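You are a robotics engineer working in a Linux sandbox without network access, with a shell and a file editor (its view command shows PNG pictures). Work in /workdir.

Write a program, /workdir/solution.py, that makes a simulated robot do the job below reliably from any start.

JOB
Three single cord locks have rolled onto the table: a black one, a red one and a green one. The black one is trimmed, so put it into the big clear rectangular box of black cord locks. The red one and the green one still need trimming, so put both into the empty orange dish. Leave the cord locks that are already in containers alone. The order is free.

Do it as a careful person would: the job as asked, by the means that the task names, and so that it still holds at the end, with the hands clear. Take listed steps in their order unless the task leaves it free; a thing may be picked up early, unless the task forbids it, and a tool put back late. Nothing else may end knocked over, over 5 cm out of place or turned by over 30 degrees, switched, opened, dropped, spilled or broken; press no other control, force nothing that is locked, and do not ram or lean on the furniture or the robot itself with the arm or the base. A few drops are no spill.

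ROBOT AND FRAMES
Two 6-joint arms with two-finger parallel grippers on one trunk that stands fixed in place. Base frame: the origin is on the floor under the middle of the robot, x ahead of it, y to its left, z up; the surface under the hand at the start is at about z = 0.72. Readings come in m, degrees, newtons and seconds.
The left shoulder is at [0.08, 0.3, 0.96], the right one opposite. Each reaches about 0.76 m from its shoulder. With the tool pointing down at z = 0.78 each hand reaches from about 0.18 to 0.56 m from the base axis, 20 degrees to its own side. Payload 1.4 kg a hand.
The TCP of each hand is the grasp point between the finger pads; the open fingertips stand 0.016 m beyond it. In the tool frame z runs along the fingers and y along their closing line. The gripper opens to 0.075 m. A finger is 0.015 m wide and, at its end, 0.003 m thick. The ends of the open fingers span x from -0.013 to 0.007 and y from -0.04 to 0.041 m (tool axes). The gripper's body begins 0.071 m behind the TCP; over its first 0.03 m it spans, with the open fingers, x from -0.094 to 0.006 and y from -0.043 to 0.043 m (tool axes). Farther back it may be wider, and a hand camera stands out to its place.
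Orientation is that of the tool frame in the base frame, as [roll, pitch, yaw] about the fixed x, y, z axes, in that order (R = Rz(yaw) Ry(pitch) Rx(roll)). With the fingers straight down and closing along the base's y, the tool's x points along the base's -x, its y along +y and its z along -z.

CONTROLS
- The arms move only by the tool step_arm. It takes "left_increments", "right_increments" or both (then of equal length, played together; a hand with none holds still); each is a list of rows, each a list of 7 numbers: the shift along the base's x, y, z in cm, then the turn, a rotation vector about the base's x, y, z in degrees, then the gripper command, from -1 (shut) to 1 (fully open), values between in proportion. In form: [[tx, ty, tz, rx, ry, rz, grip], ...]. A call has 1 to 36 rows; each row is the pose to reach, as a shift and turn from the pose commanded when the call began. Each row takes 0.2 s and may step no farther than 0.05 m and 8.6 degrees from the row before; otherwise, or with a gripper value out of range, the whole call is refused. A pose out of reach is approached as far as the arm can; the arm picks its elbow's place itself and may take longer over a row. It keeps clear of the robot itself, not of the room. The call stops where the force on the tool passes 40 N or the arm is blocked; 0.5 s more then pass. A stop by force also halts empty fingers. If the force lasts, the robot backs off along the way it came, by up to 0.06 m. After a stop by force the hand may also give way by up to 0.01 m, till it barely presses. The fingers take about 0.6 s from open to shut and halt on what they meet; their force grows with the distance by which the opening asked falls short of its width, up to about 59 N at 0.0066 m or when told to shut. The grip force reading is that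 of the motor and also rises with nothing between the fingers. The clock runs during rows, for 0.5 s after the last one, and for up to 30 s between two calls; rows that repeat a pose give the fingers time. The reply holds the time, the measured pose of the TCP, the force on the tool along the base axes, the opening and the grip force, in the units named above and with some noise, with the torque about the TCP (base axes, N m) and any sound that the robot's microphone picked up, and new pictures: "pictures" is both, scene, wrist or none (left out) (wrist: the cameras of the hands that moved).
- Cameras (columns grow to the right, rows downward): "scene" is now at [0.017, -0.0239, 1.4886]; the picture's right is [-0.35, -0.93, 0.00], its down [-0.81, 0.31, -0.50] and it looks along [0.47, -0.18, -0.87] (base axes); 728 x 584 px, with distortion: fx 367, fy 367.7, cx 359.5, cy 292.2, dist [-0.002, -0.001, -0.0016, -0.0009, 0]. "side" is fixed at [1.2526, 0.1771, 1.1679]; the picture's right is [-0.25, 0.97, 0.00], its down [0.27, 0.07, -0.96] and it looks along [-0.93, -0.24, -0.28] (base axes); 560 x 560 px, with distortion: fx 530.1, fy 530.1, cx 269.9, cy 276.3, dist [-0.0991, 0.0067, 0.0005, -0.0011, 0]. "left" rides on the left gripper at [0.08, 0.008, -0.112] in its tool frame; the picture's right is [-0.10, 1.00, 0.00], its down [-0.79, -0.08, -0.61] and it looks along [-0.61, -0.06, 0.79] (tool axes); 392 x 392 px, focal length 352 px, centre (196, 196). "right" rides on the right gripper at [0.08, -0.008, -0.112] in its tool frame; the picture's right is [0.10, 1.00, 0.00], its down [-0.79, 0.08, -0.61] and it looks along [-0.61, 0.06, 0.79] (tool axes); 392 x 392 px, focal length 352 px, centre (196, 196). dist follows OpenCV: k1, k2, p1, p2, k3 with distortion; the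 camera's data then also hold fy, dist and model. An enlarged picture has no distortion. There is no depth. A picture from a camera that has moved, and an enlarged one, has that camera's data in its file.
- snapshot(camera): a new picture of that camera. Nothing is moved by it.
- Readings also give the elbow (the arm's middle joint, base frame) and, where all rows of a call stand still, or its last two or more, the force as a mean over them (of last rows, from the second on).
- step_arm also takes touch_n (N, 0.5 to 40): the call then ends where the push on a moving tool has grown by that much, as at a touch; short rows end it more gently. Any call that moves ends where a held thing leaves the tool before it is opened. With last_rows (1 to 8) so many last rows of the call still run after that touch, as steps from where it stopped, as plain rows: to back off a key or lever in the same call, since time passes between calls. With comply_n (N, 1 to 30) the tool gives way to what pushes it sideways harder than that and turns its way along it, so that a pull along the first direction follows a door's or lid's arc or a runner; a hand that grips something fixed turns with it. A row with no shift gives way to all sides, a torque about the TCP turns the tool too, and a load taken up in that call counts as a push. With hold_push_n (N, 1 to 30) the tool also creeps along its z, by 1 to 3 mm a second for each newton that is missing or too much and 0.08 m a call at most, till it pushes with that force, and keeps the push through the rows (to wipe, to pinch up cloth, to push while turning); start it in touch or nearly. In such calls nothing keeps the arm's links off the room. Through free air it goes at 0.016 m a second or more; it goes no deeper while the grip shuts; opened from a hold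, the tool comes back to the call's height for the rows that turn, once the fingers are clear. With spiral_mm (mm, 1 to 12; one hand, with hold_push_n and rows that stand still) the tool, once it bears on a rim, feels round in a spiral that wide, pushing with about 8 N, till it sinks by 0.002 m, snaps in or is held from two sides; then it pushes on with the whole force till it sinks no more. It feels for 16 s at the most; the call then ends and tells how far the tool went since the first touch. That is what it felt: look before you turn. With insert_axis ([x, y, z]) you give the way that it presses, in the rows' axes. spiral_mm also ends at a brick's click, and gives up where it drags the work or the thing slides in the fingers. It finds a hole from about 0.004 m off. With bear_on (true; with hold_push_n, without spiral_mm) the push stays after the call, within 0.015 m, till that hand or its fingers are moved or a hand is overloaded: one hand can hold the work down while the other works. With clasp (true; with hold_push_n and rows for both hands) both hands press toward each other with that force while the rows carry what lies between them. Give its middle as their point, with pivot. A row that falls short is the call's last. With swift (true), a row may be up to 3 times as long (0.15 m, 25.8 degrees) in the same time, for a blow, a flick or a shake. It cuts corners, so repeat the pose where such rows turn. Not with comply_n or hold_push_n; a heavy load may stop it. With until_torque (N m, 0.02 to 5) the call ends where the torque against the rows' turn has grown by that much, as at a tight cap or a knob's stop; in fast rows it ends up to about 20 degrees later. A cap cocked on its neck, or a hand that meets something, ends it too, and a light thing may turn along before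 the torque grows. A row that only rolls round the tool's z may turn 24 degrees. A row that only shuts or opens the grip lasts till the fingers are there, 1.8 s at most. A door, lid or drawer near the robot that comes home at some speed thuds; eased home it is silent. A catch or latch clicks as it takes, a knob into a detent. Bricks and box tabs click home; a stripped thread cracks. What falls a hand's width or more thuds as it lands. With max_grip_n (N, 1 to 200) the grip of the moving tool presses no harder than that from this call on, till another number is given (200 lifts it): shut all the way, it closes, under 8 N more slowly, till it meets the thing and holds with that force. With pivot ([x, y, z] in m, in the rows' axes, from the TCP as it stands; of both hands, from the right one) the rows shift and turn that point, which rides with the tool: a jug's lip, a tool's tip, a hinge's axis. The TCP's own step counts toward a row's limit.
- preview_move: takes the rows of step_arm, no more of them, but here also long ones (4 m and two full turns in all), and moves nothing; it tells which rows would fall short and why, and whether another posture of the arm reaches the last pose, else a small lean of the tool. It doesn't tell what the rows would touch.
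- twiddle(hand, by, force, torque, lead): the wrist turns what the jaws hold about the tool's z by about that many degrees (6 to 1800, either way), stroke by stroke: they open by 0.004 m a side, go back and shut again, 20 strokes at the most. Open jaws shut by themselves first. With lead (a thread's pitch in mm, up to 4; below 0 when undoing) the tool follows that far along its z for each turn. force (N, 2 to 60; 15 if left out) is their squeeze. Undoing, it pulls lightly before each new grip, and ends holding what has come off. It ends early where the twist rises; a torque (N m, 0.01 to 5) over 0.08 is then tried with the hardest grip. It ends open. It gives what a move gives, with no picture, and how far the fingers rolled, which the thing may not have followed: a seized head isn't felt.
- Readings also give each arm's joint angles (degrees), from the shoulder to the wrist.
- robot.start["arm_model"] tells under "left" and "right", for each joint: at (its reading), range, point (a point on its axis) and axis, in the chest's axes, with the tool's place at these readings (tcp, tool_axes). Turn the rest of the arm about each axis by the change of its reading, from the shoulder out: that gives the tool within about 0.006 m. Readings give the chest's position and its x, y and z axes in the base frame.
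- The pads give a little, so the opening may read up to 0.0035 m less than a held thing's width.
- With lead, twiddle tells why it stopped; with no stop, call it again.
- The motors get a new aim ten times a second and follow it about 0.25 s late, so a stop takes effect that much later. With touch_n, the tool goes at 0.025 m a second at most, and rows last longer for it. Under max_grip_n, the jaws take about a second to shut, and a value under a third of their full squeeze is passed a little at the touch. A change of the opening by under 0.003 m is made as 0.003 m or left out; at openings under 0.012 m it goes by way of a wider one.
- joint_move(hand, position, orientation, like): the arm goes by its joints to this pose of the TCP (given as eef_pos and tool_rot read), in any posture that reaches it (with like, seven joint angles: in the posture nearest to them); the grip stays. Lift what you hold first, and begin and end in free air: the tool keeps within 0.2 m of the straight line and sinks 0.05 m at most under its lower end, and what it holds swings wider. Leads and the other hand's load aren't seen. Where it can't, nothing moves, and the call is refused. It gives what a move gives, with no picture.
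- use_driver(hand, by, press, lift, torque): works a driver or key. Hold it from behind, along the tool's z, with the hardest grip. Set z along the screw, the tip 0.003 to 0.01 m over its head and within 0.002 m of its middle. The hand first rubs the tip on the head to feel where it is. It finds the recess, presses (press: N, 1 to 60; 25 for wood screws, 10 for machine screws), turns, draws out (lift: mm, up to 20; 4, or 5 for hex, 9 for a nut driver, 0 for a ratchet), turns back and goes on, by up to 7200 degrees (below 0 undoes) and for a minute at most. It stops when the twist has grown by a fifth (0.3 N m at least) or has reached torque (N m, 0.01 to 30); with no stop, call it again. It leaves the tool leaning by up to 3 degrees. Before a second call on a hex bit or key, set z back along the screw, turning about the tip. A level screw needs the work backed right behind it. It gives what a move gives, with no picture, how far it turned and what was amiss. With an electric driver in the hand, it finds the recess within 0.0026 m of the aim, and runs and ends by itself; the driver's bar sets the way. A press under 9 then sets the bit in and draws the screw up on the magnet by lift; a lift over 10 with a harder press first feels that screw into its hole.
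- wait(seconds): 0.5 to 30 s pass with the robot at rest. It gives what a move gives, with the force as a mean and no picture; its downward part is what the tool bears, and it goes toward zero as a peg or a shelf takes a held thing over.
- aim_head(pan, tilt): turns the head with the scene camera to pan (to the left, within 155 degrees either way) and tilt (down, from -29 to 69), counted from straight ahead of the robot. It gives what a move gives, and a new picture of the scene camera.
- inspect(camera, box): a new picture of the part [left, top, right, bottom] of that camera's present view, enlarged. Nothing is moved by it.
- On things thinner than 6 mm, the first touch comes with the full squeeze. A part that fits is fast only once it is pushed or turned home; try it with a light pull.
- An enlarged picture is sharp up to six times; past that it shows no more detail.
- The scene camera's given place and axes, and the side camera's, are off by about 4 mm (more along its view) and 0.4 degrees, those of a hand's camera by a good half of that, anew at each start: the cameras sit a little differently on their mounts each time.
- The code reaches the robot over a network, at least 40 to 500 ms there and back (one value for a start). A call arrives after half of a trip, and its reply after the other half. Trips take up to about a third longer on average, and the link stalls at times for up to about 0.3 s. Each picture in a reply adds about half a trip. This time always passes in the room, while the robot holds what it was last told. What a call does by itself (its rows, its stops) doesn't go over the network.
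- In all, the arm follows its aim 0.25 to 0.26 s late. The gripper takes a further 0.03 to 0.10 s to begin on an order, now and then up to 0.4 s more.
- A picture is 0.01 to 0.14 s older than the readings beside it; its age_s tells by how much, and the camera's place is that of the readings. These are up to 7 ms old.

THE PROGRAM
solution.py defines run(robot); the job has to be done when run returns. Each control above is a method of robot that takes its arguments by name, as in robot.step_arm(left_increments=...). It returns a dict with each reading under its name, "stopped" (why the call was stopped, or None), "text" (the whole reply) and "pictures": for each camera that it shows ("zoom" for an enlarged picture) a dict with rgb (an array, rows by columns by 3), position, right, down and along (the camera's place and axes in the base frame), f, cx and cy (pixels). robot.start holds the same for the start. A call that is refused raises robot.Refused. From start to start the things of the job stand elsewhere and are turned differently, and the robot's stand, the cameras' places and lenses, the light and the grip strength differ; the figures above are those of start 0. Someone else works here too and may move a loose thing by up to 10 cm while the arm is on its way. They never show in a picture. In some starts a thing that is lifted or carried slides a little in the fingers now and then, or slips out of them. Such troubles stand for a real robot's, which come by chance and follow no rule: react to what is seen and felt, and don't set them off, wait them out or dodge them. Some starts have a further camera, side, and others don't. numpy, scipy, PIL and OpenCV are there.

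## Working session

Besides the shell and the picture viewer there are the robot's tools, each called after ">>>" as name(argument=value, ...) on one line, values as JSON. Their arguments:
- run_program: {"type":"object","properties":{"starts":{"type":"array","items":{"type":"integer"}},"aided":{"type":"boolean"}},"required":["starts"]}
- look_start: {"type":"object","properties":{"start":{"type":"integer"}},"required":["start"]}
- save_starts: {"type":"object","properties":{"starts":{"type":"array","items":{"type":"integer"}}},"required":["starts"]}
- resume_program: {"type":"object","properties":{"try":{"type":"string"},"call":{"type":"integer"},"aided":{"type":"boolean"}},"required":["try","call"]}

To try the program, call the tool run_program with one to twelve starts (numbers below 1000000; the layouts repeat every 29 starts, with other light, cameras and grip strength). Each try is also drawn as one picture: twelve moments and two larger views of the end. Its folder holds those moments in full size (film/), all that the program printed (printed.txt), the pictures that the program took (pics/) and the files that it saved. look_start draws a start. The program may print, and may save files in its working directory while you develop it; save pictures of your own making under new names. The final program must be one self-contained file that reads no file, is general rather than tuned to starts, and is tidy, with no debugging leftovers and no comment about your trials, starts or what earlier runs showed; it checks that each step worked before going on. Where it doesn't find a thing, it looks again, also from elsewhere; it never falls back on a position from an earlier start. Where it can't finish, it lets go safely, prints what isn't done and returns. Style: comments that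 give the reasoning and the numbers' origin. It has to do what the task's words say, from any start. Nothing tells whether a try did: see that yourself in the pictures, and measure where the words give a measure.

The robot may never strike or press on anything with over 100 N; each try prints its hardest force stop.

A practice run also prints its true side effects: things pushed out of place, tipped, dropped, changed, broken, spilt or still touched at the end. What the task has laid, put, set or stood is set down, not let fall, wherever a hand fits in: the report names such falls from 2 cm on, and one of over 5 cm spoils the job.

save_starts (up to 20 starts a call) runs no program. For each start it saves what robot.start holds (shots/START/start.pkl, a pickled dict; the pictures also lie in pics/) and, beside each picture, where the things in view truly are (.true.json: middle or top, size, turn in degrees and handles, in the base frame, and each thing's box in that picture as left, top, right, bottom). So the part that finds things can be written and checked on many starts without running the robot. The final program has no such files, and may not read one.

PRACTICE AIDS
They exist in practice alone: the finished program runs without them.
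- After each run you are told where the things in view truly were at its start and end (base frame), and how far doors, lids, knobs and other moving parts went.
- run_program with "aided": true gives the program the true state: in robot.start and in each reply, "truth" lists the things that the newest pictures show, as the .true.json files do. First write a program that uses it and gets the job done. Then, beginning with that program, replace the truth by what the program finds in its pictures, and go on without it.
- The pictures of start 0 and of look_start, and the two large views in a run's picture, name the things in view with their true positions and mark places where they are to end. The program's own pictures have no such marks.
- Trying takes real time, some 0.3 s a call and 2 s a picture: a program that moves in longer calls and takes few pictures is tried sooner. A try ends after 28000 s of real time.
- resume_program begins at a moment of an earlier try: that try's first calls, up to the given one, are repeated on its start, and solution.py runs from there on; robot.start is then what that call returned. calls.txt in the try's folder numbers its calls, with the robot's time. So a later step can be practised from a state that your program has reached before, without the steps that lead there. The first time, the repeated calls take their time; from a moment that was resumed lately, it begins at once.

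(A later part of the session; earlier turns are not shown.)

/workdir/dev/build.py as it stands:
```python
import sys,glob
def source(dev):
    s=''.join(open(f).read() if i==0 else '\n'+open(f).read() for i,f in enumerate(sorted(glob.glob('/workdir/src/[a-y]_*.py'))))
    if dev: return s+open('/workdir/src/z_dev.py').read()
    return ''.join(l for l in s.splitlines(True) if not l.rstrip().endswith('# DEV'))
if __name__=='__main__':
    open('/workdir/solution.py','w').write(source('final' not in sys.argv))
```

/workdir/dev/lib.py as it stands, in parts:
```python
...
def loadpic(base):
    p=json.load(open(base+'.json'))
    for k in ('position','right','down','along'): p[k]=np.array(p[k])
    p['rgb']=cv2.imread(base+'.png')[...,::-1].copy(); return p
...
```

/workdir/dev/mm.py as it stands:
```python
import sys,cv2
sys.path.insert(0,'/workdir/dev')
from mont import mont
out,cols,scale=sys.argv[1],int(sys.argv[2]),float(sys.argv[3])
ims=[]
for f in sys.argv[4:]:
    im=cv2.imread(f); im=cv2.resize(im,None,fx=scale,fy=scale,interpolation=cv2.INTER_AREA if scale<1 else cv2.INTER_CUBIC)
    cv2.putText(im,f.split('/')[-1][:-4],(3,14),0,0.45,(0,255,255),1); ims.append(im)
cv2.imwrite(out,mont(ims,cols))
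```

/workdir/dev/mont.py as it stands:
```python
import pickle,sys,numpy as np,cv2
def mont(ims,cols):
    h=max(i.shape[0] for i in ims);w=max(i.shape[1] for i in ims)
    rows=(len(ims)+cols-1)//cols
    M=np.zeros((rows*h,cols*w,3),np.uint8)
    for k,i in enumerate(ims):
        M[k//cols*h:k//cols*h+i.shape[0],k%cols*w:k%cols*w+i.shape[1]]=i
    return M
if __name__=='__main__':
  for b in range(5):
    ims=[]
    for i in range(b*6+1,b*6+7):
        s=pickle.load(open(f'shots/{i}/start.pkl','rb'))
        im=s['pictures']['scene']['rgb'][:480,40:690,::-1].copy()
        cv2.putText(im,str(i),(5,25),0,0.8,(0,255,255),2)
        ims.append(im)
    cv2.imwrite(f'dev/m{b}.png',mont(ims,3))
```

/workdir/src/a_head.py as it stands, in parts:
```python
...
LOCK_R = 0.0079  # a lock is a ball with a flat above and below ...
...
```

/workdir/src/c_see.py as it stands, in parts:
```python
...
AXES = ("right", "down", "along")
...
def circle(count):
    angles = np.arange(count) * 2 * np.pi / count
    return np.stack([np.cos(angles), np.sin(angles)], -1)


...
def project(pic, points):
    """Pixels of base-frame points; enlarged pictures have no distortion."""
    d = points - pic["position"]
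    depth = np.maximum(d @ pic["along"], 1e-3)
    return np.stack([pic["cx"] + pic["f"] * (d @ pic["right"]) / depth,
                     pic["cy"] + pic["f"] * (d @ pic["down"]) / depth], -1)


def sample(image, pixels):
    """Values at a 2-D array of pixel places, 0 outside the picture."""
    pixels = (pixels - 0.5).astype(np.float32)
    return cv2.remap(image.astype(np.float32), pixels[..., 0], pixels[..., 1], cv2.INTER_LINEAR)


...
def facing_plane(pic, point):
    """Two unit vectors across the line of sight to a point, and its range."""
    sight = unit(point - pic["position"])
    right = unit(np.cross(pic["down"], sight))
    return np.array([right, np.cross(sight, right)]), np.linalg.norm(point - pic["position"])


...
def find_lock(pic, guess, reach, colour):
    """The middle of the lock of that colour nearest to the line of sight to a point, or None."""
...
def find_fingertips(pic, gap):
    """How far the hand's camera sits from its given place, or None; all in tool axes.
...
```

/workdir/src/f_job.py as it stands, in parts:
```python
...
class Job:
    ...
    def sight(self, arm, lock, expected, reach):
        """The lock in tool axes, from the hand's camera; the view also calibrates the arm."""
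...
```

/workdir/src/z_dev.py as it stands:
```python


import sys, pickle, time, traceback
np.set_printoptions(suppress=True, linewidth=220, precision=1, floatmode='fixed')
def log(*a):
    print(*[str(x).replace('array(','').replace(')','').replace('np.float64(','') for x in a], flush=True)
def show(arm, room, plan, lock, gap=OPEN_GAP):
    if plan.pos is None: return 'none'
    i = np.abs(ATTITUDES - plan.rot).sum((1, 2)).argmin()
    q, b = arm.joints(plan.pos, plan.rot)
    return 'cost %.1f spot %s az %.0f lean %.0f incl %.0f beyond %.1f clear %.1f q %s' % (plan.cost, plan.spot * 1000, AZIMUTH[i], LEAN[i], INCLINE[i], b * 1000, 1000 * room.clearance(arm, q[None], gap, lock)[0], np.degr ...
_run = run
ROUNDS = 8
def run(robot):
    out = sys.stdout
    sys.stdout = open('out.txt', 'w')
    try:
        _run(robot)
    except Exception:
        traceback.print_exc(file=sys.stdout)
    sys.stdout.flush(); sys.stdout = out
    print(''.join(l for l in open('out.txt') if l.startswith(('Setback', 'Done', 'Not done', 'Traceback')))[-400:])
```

>>> run_program(starts=[0,1,9,21], aided=true)

```text
start 0: the program ran to its end; ended at 365 s after 220 calls; force stops 0; side effects: none; picture: runs/018_start0/film.png
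truly, at the start (base frame, m): cord lock middle [0.6, -0.021, 0.726], turned -114.0 degrees; storage box middle [0.673, -0.232, 0.788], turned -7.0 degrees; cord lock middle [0.518, -0.004, 0.726], turned 30.0 degrees; plastic dish middle [0.331, 0.017, 0.739], turned -81.0 degrees; cord lock middle [0.577, 0.087, 0.726], turned -91.0 degrees; power bank plug middle [0.377, 0.306, 0.548], turned 136.0 degrees; power lead middle [0.451, 0.261, 0.547]; record key middle [0.512, 0.267, 0.561], slid to -0.0 (shut 0.0, open 0.001); carrying loop middle [0.44, 0.3, 0.535]; power bank middle [0.424, 0.371, 0.54], turned 136.0 degrees; recorder fan middle [0.54, 0.284, 0.553], turned to 0.0 degrees (shut 0.0, open 360.0); recorder plug middle [0.543, 0.24, 0.55], turned 156.0 degrees; data recorder middle [0.548, 0.283, 0.54], turned 156.0 degrees; kitchen scale middle [0.595, -0.615, 0.729], turned -90.0 degrees; camera lead middle [0.573, 0.354, 0.506]; camera lead middle [0.566, 0.366, 0.498]
truly, at the end (base frame, m): cord lock middle [0.6, -0.021, 0.726], turned -114.0 degrees; storage box middle [0.673, -0.232, 0.788], turned -7.0 degrees; cord lock middle [0.329, -0.008, 0.73], turned 99.0 degrees; plastic dish middle [0.331, 0.017, 0.739], turned -81.0 degrees; cord lock middle [0.323, 0.048, 0.73], turned -104.0 degrees; kitchen scale middle [0.595, -0.615, 0.729], turned -90.0 degrees; power bank middle [0.424, 0.371, 0.54], turned 136.0 degrees; power bank plug middle [0.377, 0.306, 0.548], turned 136.0 degrees; sanding block middle [0.55, -0.765, 0.735], turned -178.0 degrees; carrying loop middle [0.44, 0.3, 0.535]; power lead middle [0.451, 0.261, 0.547]; record key middle [0.512, 0.267, 0.561], slid to -0.0 (shut 0.0, open 0.001); recorder fan middle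 [0.54, 0.284, 0.553], turned to 0.0 degrees (shut 0.0, open 360.0)
truly, parts that move: record key slides from 0 (shut) to 1 (open) mm: -0 at the start, -0 to -0 on the way, -0 at the end; recorder fan turns from 0 (shut) to 360 (open) degrees: 0 at the start, 0 to 0 on the way, 0 at the end; kitchen scale tare button slides from 0 (shut) to 2 (open) mm: -0 at the start, -0 to -0 on the way, -0 at the end; red cord lock plunger slides from 0 (shut) to 3 (open) mm: -0 at the start, -0 to -0 on the way, -0 at the end; green cord lock plunger slides from 0 (shut) to 3 (open) mm: -0 at the start, -0 to -0 on the way, -0 at the end; black cord lock plunger slides from 0 (shut) to 3 (open) mm: -0 at the start, -0 to -0 on the way, -0 at the end
Setback: the fingers missed the green lock
Setback: the black lock is no longer where it was
Setback: the black lock is no longer where it was
Setback: the black lock is no longer where it was
Setback: the black lock is no longer where it was
Setback: the black lock is no longer where it was
Not done: the black cord lock could not be put in place.

start 1: the program ran to its end; ended at 223 s after 116 calls; force stops 0; side effects: none; picture: runs/018_start1/film.png
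truly, at the start (base frame, m): cord lock middle [0.658, 0.189, 0.726], turned -170.0 degrees; storage box middle [0.74, -0.105, 0.788], turned -174.0 degrees; cord lock middle [0.569, 0.212, 0.726], turned -62.0 degrees; plastic dish middle [0.381, -0.083, 0.739], turned -7.0 degrees; cord lock middle [0.459, 0.152, 0.726], turned -134.0 degrees; green cord lock plunger middle [0.454, 0.147, 0.726], slid to -0.0 (shut 0.0, open 0.003); black cord lock plunger middle [0.651, 0.188, 0.726], slid to -0.0 (shut 0.0, open 0.003); power lead middle [0.451, 0.311, 0.547]; power bank plug middle [0.377, 0.356, 0.548], turned 136.0 degrees; record key middle [0.512, 0.317, 0.561], slid to -0.0 (shut 0.0, open 0.001); carrying loop middle [0.44, 0.35, 0.535]; kitchen scale middle [0.595, -0.565, 0.729], turned -90.0 degrees; recorder fan middle [0.54, 0.334, 0.553], turned to 0.0 degrees (shut 0.0, open 360.0); kitchen scale tare button middle [0.509, -0.62, 0.739], slid to -0.0 (shut 0.0, open 0.002); recorder plug middle [0.543, 0.29, 0.55], turned 156.0 degrees; power bank middle [0.424, 0.421, 0.54], turned 136.0 degrees
truly, at the end (base frame, m): cord lock middle [0.658, 0.189, 0.726], turned -170.0 degrees; storage box middle [0.74, -0.105, 0.788], turned -174.0 degrees; cord lock middle [0.569, 0.212, 0.726], turned -62.0 degrees; plastic dish middle [0.381, -0.083, 0.739], turned -7.0 degrees; cord lock middle [0.459, 0.152, 0.726], turned -134.0 degrees; kitchen scale tare button middle [0.509, -0.62, 0.739], slid to -0.0 (shut 0.0, open 0.002); kitchen scale middle [0.595, -0.565, 0.729], turned -90.0 degrees; green cord lock plunger middle [0.454, 0.147, 0.726], slid to -0.0 (shut 0.0, open 0.003); sanding block middle [0.55, -0.715, 0.735], turned -178.0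 degrees; red cord lock plunger middle [0.572, 0.206, 0.726], slid to -0.0 (shut 0.0, open 0.003); power bank plug middle [0.377, 0.356, 0.548], turned 136.0 degrees; power bank middle [0.424, 0.421, 0.54], turned 136.0 degrees; carrying loop middle [0.44, 0.35, 0.535]; power lead middle [0.451, 0.311, 0.547]; record key middle [0.512, 0.317, 0.561], slid to -0.0 (shut 0.0, open 0.001); rubber stamp middle [0.525, -0.795, 0.759], turned -180.0 degrees
truly, parts that move: green cord lock plunger slides from 0 (shut) to 3 (open) mm: -0 at the start, -0 to -0 on the way, -0 at the end; black cord lock plunger slides from 0 (shut) to 3 (open) mm: -0 at the start, -0 to -0 on the way, -0 at the end; record key slides from 0 (shut) to 1 (open) mm: -0 at the start, -0 to -0 on the way, -0 at the end; recorder fan turns from 0 (shut) to 360 (open) degrees: 0 at the start, 0 to 0 on the way, 0 at the end; kitchen scale tare button slides from 0 (shut) to 2 (open) mm: -0 at the start, -0 to -0 on the way, -0 at the end; red cord lock plunger slides from 0 (shut) to 3 (open) mm: -0 at the start, -0 to -0 on the way, -0 at the end
ger where it was
Setback: the green lock is no longer where it was
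Setback: the green lock is no longer where it was
Setback: the green lock is no longer where it was
Setback: the green lock is no longer where it was
Setback: the green lock is no longer where it was
Setback: the green lock is no longer where it was
Not done: the black and the green and the red cord lock could not be put in place.

start 9: the program ran to its end; ended at 235 s after 152 calls; force stops 0; side effects: none; picture: runs/018_start9/film.png
truly, at the start (base frame, m): cord lock middle [0.734, 0.232, 0.726], turned -168.0 degrees; storage box middle [0.681, 0.012, 0.788], turned 0.0 degrees; cord lock middle [0.622, 0.289, 0.726], turned 118.0 degrees; plastic dish middle [0.384, 0.118, 0.739], turned -20.0 degrees; cord lock middle [0.478, 0.275, 0.726], turned 55.0 degrees; green cord lock plunger middle [0.482, 0.281, 0.726], slid to -0.0 (shut 0.0, open 0.003); red cord lock plunger middle [0.619, 0.295, 0.726], slid to -0.0 (shut 0.0, open 0.003); kitchen scale tare button middle [0.509, -0.57, 0.739], slid to -0.0 (shut 0.0, open 0.002); kitchen scale middle [0.595, -0.515, 0.729], turned -90.0 degrees; power lead middle [0.451, 0.361, 0.547]; record key middle [0.512, 0.367, 0.561], slid to -0.0 (shut 0.0, open 0.001); power bank plug middle [0.377, 0.406, 0.548], turned 136.0 degrees; recorder plug middle [0.543, 0.34, 0.55], turned 156.0 degrees; carrying loop middle [0.44, 0.4, 0.535]; recorder fan middle [0.54, 0.384, 0.553], turned to 0.0 degrees (shut 0.0, open 360.0); black cord lock plunger middle [0.727, 0.231, 0.726], slid to -0.0 (shut 0.0, open 0.003)
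truly, at the end (base frame, m): cord lock middle [0.691, 0.009, 0.754], turned 154.0 degrees; storage box middle [0.681, 0.012, 0.788], turned 0.0 degrees; cord lock middle [0.389, 0.109, 0.73], turned 122.0 degrees; plastic dish middle [0.384, 0.118, 0.739], turned -20.0 degrees; cord lock middle [0.357, 0.126, 0.732], turned 1.0 degrees; kitchen scale tare button middle [0.509, -0.57, 0.739], slid to -0.0 (shut 0.0, open 0.002); kitchen scale middle [0.595, -0.515, 0.729], turned -90.0 degrees; sanding block middle [0.55, -0.665, 0.735], turned -178.0 degrees; power bank plug middle [0.377, 0.406, 0.548], turned 136.0 degrees; green cord lock plunger middle [0.364, 0.127, 0.729], slid to -0.0 (shut 0.0, open 0.003); power bank middle [0.424, 0.471, 0.54], turned 136.0 degrees; red cord lock plunger middle [0.385, 0.115, 0.73], slid to -0.0 (shut 0.0, open 0.003); power lead middle [0.451, 0.361, 0.547]; carrying loop middle [0.44, 0.4, 0.535]; record key middle [0.512, 0.367, 0.561], slid to -0.0 (shut 0.0, open 0.001); recorder fan middle [0.54, 0.384, 0.553], turned to 0.0 degrees (shut 0.0, open 360.0)
truly, parts that move: green cord lock plunger slides from 0 (shut) to 3 (open) mm: -0 at the start, -0 to -0 on the way, -0 at the end; red cord lock plunger slides from 0 (shut) to 3 (open) mm: -0 at the start, -0 to -0 on the way, -0 at the end; kitchen scale tare button slides from 0 (shut) to 2 (open) mm: -0 at the start, -0 to -0 on the way, -0 at the end; record key slides from 0 (shut) to 1 (open) mm: -0 at the start, -0 to -0 on the way, -0 at the end; recorder fan turns from 0 (shut) to 360 (open) degrees: 0 at the start, 0 to 0 on the way, 0 at the end; black cord lock plunger slides from 0 (shut) to 3 (open) mm: -0 at the start, -0 to -0 on the way, -0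 at the end
Done: the black cord lock is in the box, the red and the green one are in the dish.

start 21: the program ran to its end; ended at 416 s after 276 calls; force stops 0; side effects: none; picture: runs/018_start21/film.png
truly, at the start (base frame, m): cord lock middle [0.733, 0.079, 0.726], turned -88.0 degrees; storage box middle [0.704, -0.143, 0.788], turned 179.0 degrees; cord lock middle [0.491, 0.132, 0.726], turned 97.0 degrees; plastic dish middle [0.349, 0.07, 0.739], turned -11.0 degrees; cord lock middle [0.683, 0.041, 0.726], turned -166.0 degrees; red cord lock plunger middle [0.49, 0.139, 0.726], slid to -0.0 (shut 0.0, open 0.003); power bank plug middle [0.377, 0.306, 0.548], turned 136.0 degrees; power lead middle [0.451, 0.261, 0.547]; record key middle [0.512, 0.267, 0.561], slid to -0.0 (shut 0.0, open 0.001); carrying loop middle [0.44, 0.3, 0.535]; power bank middle [0.424, 0.371, 0.54], turned 136.0 degrees; recorder fan middle [0.54, 0.284, 0.553], turned to 0.0 degrees (shut 0.0, open 360.0); recorder plug middle [0.543, 0.24, 0.55], turned 156.0 degrees; data recorder middle [0.548, 0.283, 0.54], turned 156.0 degrees; kitchen scale middle [0.595, -0.615, 0.729], turned -90.0 degrees; kitchen scale tare button middle [0.509, -0.67, 0.739], slid to -0.0 (shut 0.0, open 0.002)
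truly, at the end (base frame, m): cord lock middle [0.716, -0.125, 0.761], turned -38.0 degrees; storage box middle [0.704, -0.143, 0.788], turned 179.0 degrees; cord lock middle [0.347, 0.052, 0.73], turned 82.0 degrees; plastic dish middle [0.349, 0.07, 0.739], turned -11.0 degrees; cord lock middle [0.344, 0.101, 0.732], turned 72.0 degrees; kitchen scale tare button middle [0.509, -0.67, 0.739], slid to -0.0 (shut 0.0, open 0.002); kitchen scale middle [0.595, -0.615, 0.729], turned -90.0 degrees; green cord lock plunger middle [0.347, 0.108, 0.729], slid to -0.0 (shut 0.0, open 0.003); power bank middle [0.424, 0.371, 0.54], turned 136.0 degrees; power bank plug middle [0.377, 0.306, 0.548], turned 136.0 degrees; sanding block middle [0.55, -0.765, 0.735], turned -178.0 degrees; carrying loop middle [0.44, 0.3, 0.535]; power lead middle [0.451, 0.261, 0.547]; record key middle [0.512, 0.267, 0.561], slid to -0.0 (shut 0.0, open 0.001); red cord lock plunger middle [0.348, 0.059, 0.73], slid to -0.0 (shut 0.0, open 0.003); recorder fan middle [0.54, 0.284, 0.553], turned to 0.0 degrees (shut 0.0, open 360.0)
truly, parts that move: red cord lock plunger slides from 0 (shut) to 3 (open) mm: -0 at the start, -0 to -0 on the way, -0 at the end; record key slides from 0 (shut) to 1 (open) mm: -0 at the start, -0 to -0 on the way, -0 at the end; recorder fan turns from 0 (shut) to 360 (open) degrees: 0 at the start, 0 to 0 on the way, 0 at the end; kitchen scale tare button slides from 0 (shut) to 2 (open) mm: -0 at the start, -0 to -0 on the way, -0 at the end; green cord lock plunger slides from 0 (shut) to 3 (open) mm: -0 at the start, -0 to -0 on the way, -0 at the end; black cord lock plunger slides from 0 (shut) to 3 (open) mm: -0 at the start, -0 to -0 on the way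, -0 at the end
Setback: the fingers missed the green lock
Setback: the green lock is no longer where it was
Done: the black cord lock is in the box, the red and the green one are in the dish.
```

```bash
cd /workdir && cat > dev/lg.sh <<'E'
#!/bin/bash
# compact log
grep -v "   step\|spots\|close\|   go \|mount\|known box\|now dish \[-\?[02].0 *-\?[02].0\] box \[0.0 0.0\]\|  travel\|  sight [a-z]* \[" $1/out.txt | sed -e 's/ q \[.*//' -e 's/errors \[/e[/' -e 's/  */ /g' -e "s/[(']//g" | cut -c1-${2:-170}
E
dev/lg.sh runs/018_start0 | head -42; echo; dev/lg.sh runs/018_start1 | head -12; grep "sight\|mount" runs/018_start1/out.txt | head -6
```

```text
survey dish [332.0 20.0] box [ 675.0 -231.0] -6.5 [black, [603.9, -19.0, 726.4], 244.0, green, [581.4, 89.9, 726.4], 272.0, red, [521.3, -1.4, 726.4], 28.0] {red, black, 
options green [1.5, left, to_dish, 3.5, right, to_dish]
 grasp left cost 0.8 spot [581.4 89.9 726.4] az -68 lean 30 incl 0 beyond -32.3 clear 59.6
 in tool [-7.8 -7.2 99.0] e[ 0.2 0.3 0.1 0.5 -0.1 -0.2] [-3.8 15.5 0.5] resid [ 0.1 -0.5 -0.4]
 grasp left cost 0.6 spot [581.4 89.9 726.4] az -68 lean 30 incl 0 beyond -24.4 clear 59.6
 in tool [ 0.8 0.9 34.1] e[ 0.1 0.7 0.4 -1.4 1.3 0.5] [ 1.2 6.5 -2.9] resid [-0.3 1.2 1.5]
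 in tool [ 2.1 -1.1 24.5] e[ 0.1 0.7 0.5 -1.8 2.1 0.5] [ 1.7 2.6 -3.7] resid [-0.1 0.3 1.4]
 in tool [ 1.0 -0.2 14.8] e[ 0.1 0.6 0.7 -1.8 1.8 0.5] [ 1.5 3.8 -4.4] resid [ 0.1 -0.1 1.0]
 in tool [ 0.9 -0.3 15.0] e[ 0.1 0.6 0.7 -1.8 1.5 0.5] [ 1.6 4.8 -4.7] resid [ 0.0 -0.3 0.2]
 in tool [ 0.8 -0.3 15.2] e[ 0.1 0.5 0.7 -1.7 1.2 0.5] [ 2.0 5.6 -4.4] resid [ 0.0 -0.6 -0.3]
Setback: the fingers missed the green lock
survey dish [332.0 20.0] box [ 676.0 -232.0] -7.0 [black, [603.9, -19.0, 726.4], 244.0, green, [574.1, 100.0, 726.4], 288.0, red, [521.3, -1.4, 726.4], 28.0] {red, black,
options green [1.3, left, to_dish, 4.4, right, to_dish]
 grasp left cost 0.5 spot [574.1 100.0 726.4] az -52 lean 25 incl 0 beyond -39.0 clear 62.9
 in tool [ 0.2 0.8 87.1] e[ 0.1 0.6 0.6 -1.7 1.3 0.6] [ 0.4 6.2 -2.9] resid [ 2.0 -0.7 -3.9]
 grasp left cost 0.3 spot [574.1 100.0 726.4] az -52 lean 25 incl 0 beyond -37.4 clear 62.9
 in tool [-0.9 -0.5 35.5] e[ 0.1 0.6 1.5 -3.0 1.9 0.0] [ 1.1 3.3 -6.4] resid [0.0 0.8 1.2]
 in tool [-1.5 0.6 24.7] e[ 0.1 0.6 2.3 -3.7 1.7 -0.0] [ 0.0 4.5 -10.0] resid [ 0.9 -0.1 0.5]
 in tool [ 2.6 0.2 13.1] e[ 0.1 0.6 2.5 -3.9 1.9 -0.2] [ 0.2 3.6 -10.9] resid [0.2 0.8 1.5]
 dish cost 0.6 spot [332.0 42.0 730.4] az -90 lean 25 incl 0 beyond -199.9 clear 22.1
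 down by [-0.1 -0.3 -0.7]
survey dish [332.0 20.0] box [ 675.0 -231.0] -6.5 [green, [325.6, 51.9, 730.4], 256.0, black, [604.0, -19.0, 726.4], 244.0, red, [521.3, -1.4, 726.4], 28.0] {red, black}
options red [2.7, right, to_dish, 2.7, left, to_dish]
 grasp right cost 1.8 spot [521.3 -1.4 726.4] az 22 lean 25 incl -7 beyond -43.4 clear 27.8
 in tool [ 8.4 -0.4 87.4] e[-0.0 0.1 -0.0 0.0 -0.1 -0.0] [-0.0 -0.4 0.2] resid [-0.0 0.1 -0.1]
 grasp right cost 1.7 spot [521.3 -1.4 726.4] az 15 lean 25 incl -7 beyond -36.9 clear 29.0
 in tool [-2.3 -2.5 36.3] e[ 0.2 0.1 0.4 -1.7 -1.4 -0.2] [ 3.5 7.1 -3.1] resid [-0.2 -0.6 1.7]
 in tool [ 1.5 1.8 28.2] e[ 0.1 0.1 0.5 -1.8 -1.3 -0.1] [ 3.6 6.7 -3.6] resid [-0.2 -0.2 0.8]
 in tool [ 2.2 1.1 12.1] e[ 0.1 0.1 0.7 -2.0 -0.9 -0.2] [ 4.4 5.9 -4.6] resid [-0.4 -0.0 0.8]
 dish cost 1.0 spot [332.0 -2.0 730.4] az 82 lean 25 incl -7 beyond -208.6 clear 21.4
 down by [ 0.4 -0.1 0.1]
survey dish [332.0 20.0] box [ 677.0 -232.0] -7.0 [green, [325.6, 51.9, 730.4], 256.0, red, [330.6, -4.1, 730.4], 100.0, black, [603.9, -19.0, 726.4], 244.0] {black}
options black [6.1, left, to_table, 8.5, right, to_box, inf, left, to_box]
 grasp left cost 4.3 spot [603.9 -19.0 726.4] az -82 lean 44 incl 7 beyond -10.1 clear 25.6
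 sight black None
Setback: the black lock is no longer where it was
survey dish [332.0 20.0] box [ 671.0 -230.0] -6.5 [green, [325.6, 51.9, 730.4], 256.0, red, [330.6, -4.1, 730.4], 100.0, black, [603.9, -19.0, 726.4], 244.0] {black}
options black [6.1, left, to_table, 8.5, right, to_box, inf, left, to_box]
 grasp left cost 4.3 spot [603.9 -19.0 726.4] az -82 lean 44 incl 7 beyond -10.0 clear 25.6
 in tool [ 3.0 2.6 83.9] e[ 0.1 0.5 2.5 -3.9 1.9 -0.2] [ 0.3 4.3 -11.0] resid [0.2 0.3 0.1]
 grasp left cost 3.9 spot [603.9 -19.0 726.4] az -82 lean 44 incl 7 beyond -9.9 clear 25.6
 sight black None

survey dish [376.0 -84.0] box [ 734.0 -108.0] 6.000000000000001 [black, [657.0, 185.5, 726.4], 192.0, green, [458.1, 149.6, 726.4], 224.0, red, [568.4, 209.0, 726.4], 300
options green [1.4, right, to_dish, 1.5, left, to_dish]
 grasp right cost 0.6 spot [458.1 149.6 726.4] az 45 lean 30 incl 0 beyond -21.1 clear 33.5
 sight green None
Setback: the green lock is no longer where it was
survey dish [376.0 -84.0] box [ 730.0 -109.0] 6.000000000000001 [black, [657.0, 185.5, 726.4], 192.0, green, [458.2, 149.6, 726.4], 224.0, red, [568.5, 209.0, 726.4], 300
options green [1.4, right, to_dish, 1.5, left, to_dish]
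 grasp right cost 0.6 spot [458.2 149.6 726.4] az 45 lean 30 incl 0 beyond -21.1 clear 33.5
 sight green None
Setback: the green lock is no longer where it was
survey dish [376.0 -84.0] box [ 730.0 -109.0] 6.000000000000001 [black, [657.0, 185.5, 726.4], 192.0, green, [458.2, 149.6, 726.4], 224.0, red, [568.4, 209.0, 726.4], 300
options green [1.4, right, to_dish, 1.5, left, to_dish]
   mount left None
   mount right [-3.3  0.1  1.1]
   mount right [-2.6  0.0 -0.5]
  sight green None
   mount right [-2.3  0.0 -1.0]
  sight green None
```

```bash
cd /workdir && cat > dev/hp.py <<'E'
# list hand-camera zooms of a run
import sys,glob,json
for f in sorted(glob.glob(sys.argv[1]+'/pics/*_zoom.json')):
    if json.load(open(f))['position'][2]<1.3: print(f[:-5]+'.png')
E
python3 dev/mm.py /tmp/a.png 5 0.7 $(python3 dev/hp.py runs/018_start0 | sed -n '5,8p;13,15p') $(python3 dev/hp.py runs/018_start1 | head -3)
```

```text
(no output)
```

View /tmp/a.png

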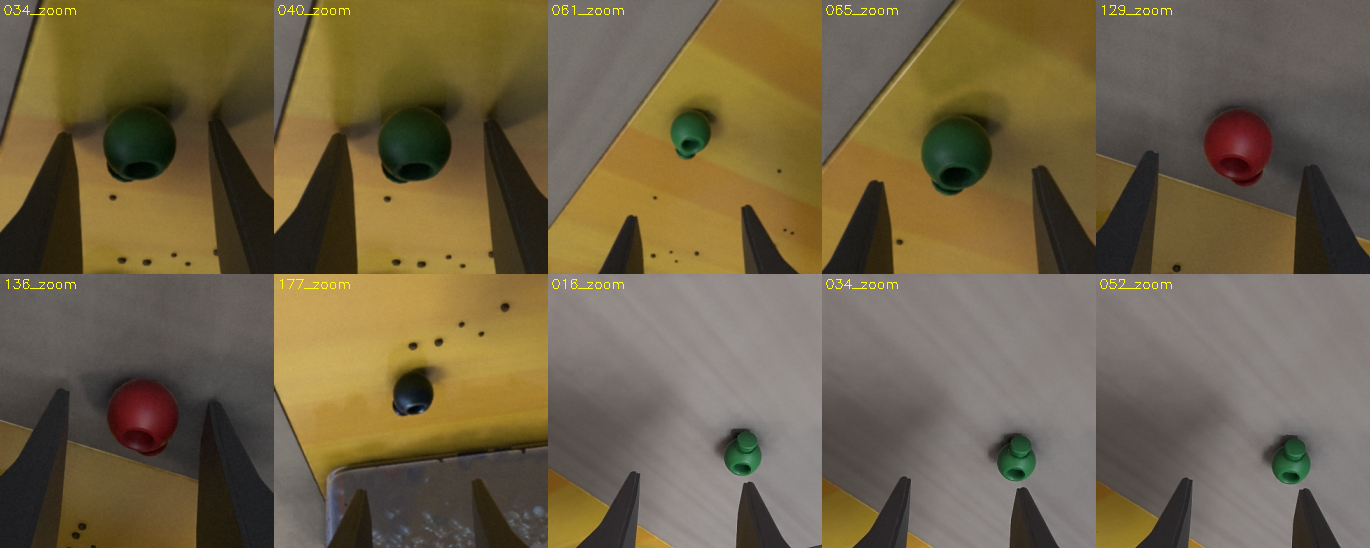

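```bash
cd /workdir && sed -n '1,62p' runs/018_start0/out.txt | grep -v "spots\|close\|known\|now dish" | cut -c1-125 | sed 's/  */ /g'; grep mount runs/018_start0/out.txt | sed 's/  */ /g;s/mount//' | tr '\n' ';'
```

```text
 mount left None
 mount right [ 0.7 -0.5 -1.5]
 step left 11 [349.0 454.4 922.5] gap 0.075 0.1 F [-3.3, -2.6, 0.0] el 90.3 
 step right 11 [ 350.7 -452.1 920.4] gap 0.075 0.1 F [-4.1, 3.3, -1.6] el 90.7 
survey dish [332.0 20.0] box [ 675.0 -231.0] -6.5 [('black', [603.9, -19.0, 726.4], 244.0, ('green', [581.4, 89.9, 726.4], 
options green [(1.5, 'left', 'to_dish', (3.5, 'right', 'to_dish']
 step left 5 [349.2 455.6 922.3] gap 0.03 0.0 F [-0.9, -0.5, 0.1] el 90.2 
 grasp left cost 0.8 spot [581.4 89.9 726.4] az -68 lean 30 incl 0 beyond -32.3 clear 59.6 q [-18.0 22.0 -42.0 -50.0 -22.0 
 travel left height 922.3000000000001 clear 171.33590926741817
 step left 19 [568.5 128.0 922.7] gap 0.03 0.0 F [7.1, -0.9, 2.3] el 39.7 
 go left by [ -2.5 -0.9 -124.6]
 step left 13 [566.4 127.4 804.1] gap 0.03 0.1 F [0.7, 0.4, 1.2] el 63.5 
 mount left [-0.3 -3.1 -2.1]
 sight green [ -1.1 -16.1 -5.0]
 in tool [-7.8 -7.2 99.0] errors [ 0.2 0.3 0.1 0.5 -0.1 -0.2] [-3.8 15.5 0.5] resid [ 0.1 -0.5 -0.4]
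 grasp left cost 0.6 spot [581.4 89.9 726.4] az -68 lean 30 incl 0 beyond -24.4 clear 59.6 q [-19.0 19.0 -37.0 -52.0 -22.0 
 go left by [ 8.7 -35.9 -44.5]
 step left 7 [573.3 92.4 755.5] gap 0.03 0.1 F [-6.5, 3.1, 1.4] el 55.6 
 mount left [-0.1 -3.2 -2.7]
 sight green [-2.2 5.0 3.2]
 in tool [ 0.8 0.9 34.1] errors [ 0.1 0.7 0.4 -1.4 1.3 0.5] [ 1.2 6.5 -2.9] resid [-0.3 1.2 1.5]
 step left 1 [577.8 88.0 751.8] gap 0.03 0.0 F [-8.2, 3.1, 1.8] el 53.0 
 step left 1 [577.2 89.0 748.5] gap 0.03 0.0 F [4.0, -0.9, 1.5] el 53.8 
 mount left [-0.1 -3.2 -2.7]
 sight green [-0.5 1.9 2.7]
 in tool [ 2.1 -1.1 24.5] errors [ 0.1 0.7 0.5 -1.8 2.1 0.5] [ 1.7 2.6 -3.7] resid [-0.1 0.3 1.4]
 step left 1 [574.5 86.1 744.3] gap 0.03 0.0 F [-6.9, 1.7, 1.4] el 53.9 
 step left 1 [578.5 83.9 741.1] gap 0.03 0.2 F [-14.0, 5.2, 2.5] el 52.1 
 step left 1 [578.1 84.2 740.3] gap 0.03 0.2 F [8.7, -1.9, -0.4] el 52.5 
 step left 1 [577.3 83.9 739.8] gap 0.03 0.1 F [10.9, -2.9, 1.3] el 53.6 
 step left 1 [577.2 84.5 739.5] gap 0.03 0.1 F [2.7, 0.4, 1.6] el 53.6 
 step left 1 [577.2 84.5 739.4] gap 0.03 0.0 F [2.6, 0.5, 2.1] el 53.6 
 mount left [ 0.1 -3.1 -3.2]
 sight green [ 0.2 -0.6 0.2]
 in tool [ 1.0 -0.2 14.8] errors [ 0.1 0.6 0.7 -1.8 1.8 0.5] [ 1.5 3.8 -4.4] resid [ 0.1 -0.1 1.0]
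 step left 1 [577.1 84.3 739.0] gap 0.0299 0.1 F [-3.9, 2.4, 4.1] el 53.6 
 step left 1 [577.1 84.3 739.0] gap 0.03 0.0 F [-0.3, 0.9, 2.6] el 53.6 
 step left 1 [577.3 84.2 738.7] gap 0.0299 0.2 F [-1.7, 2.2, 4.1] el 53.6 
 mount left [-0.1 -3.2 -2.7]
 sight green [-0.1 -0.3 -0.6]
 in tool [ 0.9 -0.3 15.0] errors [ 0.1 0.6 0.7 -1.8 1.5 0.5] [ 1.6 4.8 -4.7] resid [ 0.0 -0.3 0.2]
 step left 1 [577.3 84.1 738.9] gap 0.0299 0.1 F [-2.9, 1.7, 4.2] el 53.6 
 step left 1 [577.3 84.1 738.6] gap 0.0299 0.1 F [-3.7, 2.3, 5.0] el 53.6 
 step left 1 [577.3 84.1 738.5] gap 0.0299 0.1 F [-4.0, 2.7, 5.1] el 53.6 
 step left 1 [577.3 84.1 738.4] gap 0.0299 0.1 F [-5.3, 2.8, 5.9] el 53.6 
 mount left [ 0.2 -3.1 -3.2]
 sight green [ 0.0 -0.4 -0.4]
 in tool [ 0.8 -0.3 15.2] errors [ 0.1 0.5 0.7 -1.7 1.2 0.5] [ 2.0 5.6 -4.4] resid [ 0.0 -0.6 -0.3]
 step left 5 [582.5 81.4 738.4] gap 0.0068 39.4 F [0.3, 1.4, 4.6] el 53.2 
Setback: the fingers missed the green lock
 step left 5 [579.9 81.3 739.7] gap 0.0237 0.1 F [-0.7, 0.6, 0.4] el 53.1 
 travel left height 919.9999999999995 clear 164.21879235889287
 go left by [-24.9 8.5 178.6]
 step left 18 [549.4 91.0 886.1] gap 0.0238 0.1 F [-0.4, 0.2, -3.2] el 48.4 
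 go left by [ 7.9 -1.9 32.2]
  left None;  right [ 0.7 -0.5 -1.5];  left [-0.3 -3.1 -2.1];  left [-0.1 -3.2 -2.7];  left [-0.1 -3.2 -2.7];  left [ 0.1 -3.1 -3.2];  left [-0.1 -3.2 -2.7];  left [ 0.2 -3.1 -3.2];  left [-0.1 -3.2 -2.8];  left [-0.1 -3.2 -2.7];  left [ 0.2 -3.1 -3.2];  left [-0.2 -3.2 -2.7];  right [ 1.6 -0.6 -3.7];  right [ 1.7 -0.6 -3.8];  right [ 2.0 -0.6 -4.4];  right [ 1.9 -0.6 -4.5];  left [ 0.5 -3.1 -3.8];  left [ 0.5 -3.1 -3.8];  left [-0.4 -3.4 -2.3];  left None;  left [ 0.5 -3.1 -3.8];  left [-0.3 -3.4 -2.2];  left [ 0.8 -3.0 -4.3];  left [-0.0 -3.3 -2.8];
```

```bash
cd /workdir && cat > dev/t_ball.py <<'E'
import sys; sys.path.insert(0,'/workdir/dev')
from build import source
from lib import loadpic
exec(source(True))
def toolpic(base,side):
    """picture with the camera in tool axes (nominal mount)"""
    import pickle
    st=pickle.load(open('/workdir/shots/0/start.pkl','rb')); p0=st['pictures'][side]
    pos=np.array(st[side+'_eef_pos']); rot=Rotation.from_euler('xyz',st[side+'_tool_rot'],degrees=True).as_matrix()
    m={k:np.array(p0[k])@rot for k in AXES}; m['position']=(np.array(p0['position'])-pos)@rot
    p=loadpic(base); R=sum(np.outer(p[k],m[k]) for k in AXES)
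    return {**p,**m},R,p['position']-R@m['position']
if __name__=='__main__':
    ims=[]
    for a in sys.argv[1:]:
        base,side,col=a.split(','); p,R,pos=toolpic(base,side)
        e=find_fingertips(p,0.03); 
        if e is not None: p['position']=p['position']+e
        b=find_lock(p,np.array([0,0,0.012]),0.03,col)
        print(a,'f',round(p['f']),'mount',None if e is None else e*1000,'ball',None if b is None else b*1000)
        S=2; im=cv2.resize(np.clip((p['rgb']/255)**0.7*290,0,255).astype(np.uint8)[...,::-1],None,fx=S,fy=S,interpolation=cv2.INTER_CUBIC)
        pts=[]
        if b is not None:
            pl,d=facing_plane(p,b); pts+=list(project(p,b+LOCK_R*circle(30)@pl))
        for sg in (-1,1):
            o=np.array([[7.0, 4.6, 0], [5.0, 3.3, 16], [4.6, 0.5, 16], [-5.6, 0.5, 16], [-11.7, 0.5, 7.5]])/1000; o[:,1]=sg*(o[:,1]+0.015)
            c=project(p,o); pts+=[u+(v-u)*t for u,v in zip(c,c[1:]) for t in (0,.25,.5,.75)]
        for q in pts: cv2.circle(im,tuple(int(x) for x in q*S),1,(255,0,255),-1)
        ims.append(im[200:620])
    cv2.imwrite('/tmp/a.png',np.vstack([np.hstack(ims[i:i+2]) for i in range(0,len(ims),2)]))
E
python3 dev/t_ball.py runs/018_start0/pics/034_zoom,left,green runs/018_start0/pics/136_zoom,right,red
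```

```text
runs/018_start0/pics/034_zoom,left,green f 951 mount [ 0.2 -3.1 -3.2] ball [ 0.6 -0.2 15.4]
runs/018_start0/pics/136_zoom,right,red f 965 mount [ 1.3 -0.5 -3.5] ball [ 1.7  1.2 12.8]
```

View /tmp/a.png

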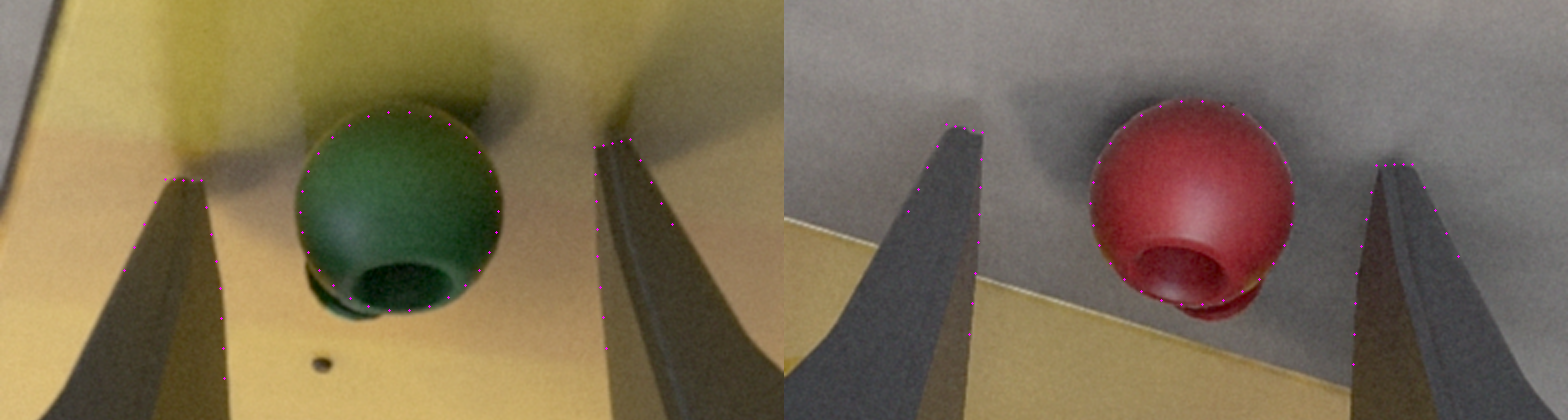

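```bash
cd /workdir && cat > dev/hands.py <<'E'
# (picture base, side, colour) of every sight() in a run, from its log
import glob,json,re
def sights(run):
    pics=[f[:-5] for f in sorted(glob.glob(run+'/pics/*_zoom.json')) if json.load(open(f))['position'][2]<0.95]
    L=open(run+'/out.txt').read().splitlines(); out=[]
    for i,l in enumerate(L):
        if l.startswith('  sight'):
            side=[x for x in L[:i] if x.startswith('   mount')][-1].split()[1]; out.append((side,l.split()[1],'None' not in l))
    return [(p,*o) for p,o in zip(pics,out)] if len(pics)==len(out) else print('mismatch',run,len(pics),len(out)) or []
E
python3 - <<'E'
import sys; sys.path.insert(0,'/workdir/dev')
from t_ball import *
from hands import sights
import matplotlib
E
python3 - <<'E'
import sys; sys.path.insert(0,'/workdir/dev')
from t_ball import *
from hands import sights
ims=[]
for run in ('017_start5','018_start0','018_start9','018_start21'):
    seen=set()
    for base,side,col,ok in sights('/workdir/runs/'+run):
        p,R,pos=toolpic(base,side); b=find_lock(p,np.array([0,0,0.012]),0.012,col)
        if b is None or b[2]>0.028 or col in seen: continue
        seen.add(col); pl,d=facing_plane(p,b); rad=np.arange(0.7,1.3,0.005)
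        P=sample(p['rgb'],project(p,b+(circle(240)[:,None]*rad[:,None]*LOCK_R)@pl)).transpose(1,0,2)
        P=np.clip((P/255)**0.7*290,0,255).astype(np.uint8)[...,::-1].copy(); P=cv2.resize(P,(480,120)); P[60,::8]=(255,0,255)
        cv2.putText(P,base[-22:]+col,(2,12),0,0.4,(255,255,255)); ims.append(P)
ims+= [0*ims[0]]*(-len(ims)%3)
cv2.imwrite('/tmp/a.png',np.vstack([np.hstack(ims[i:i+3]) for i in range(0,len(ims),3)]))
E
```

```text
Traceback (most recent call last):
  File "<stdin>", line 4, in <module>
ModuleNotFoundError: No module named 'matplotlib'
```

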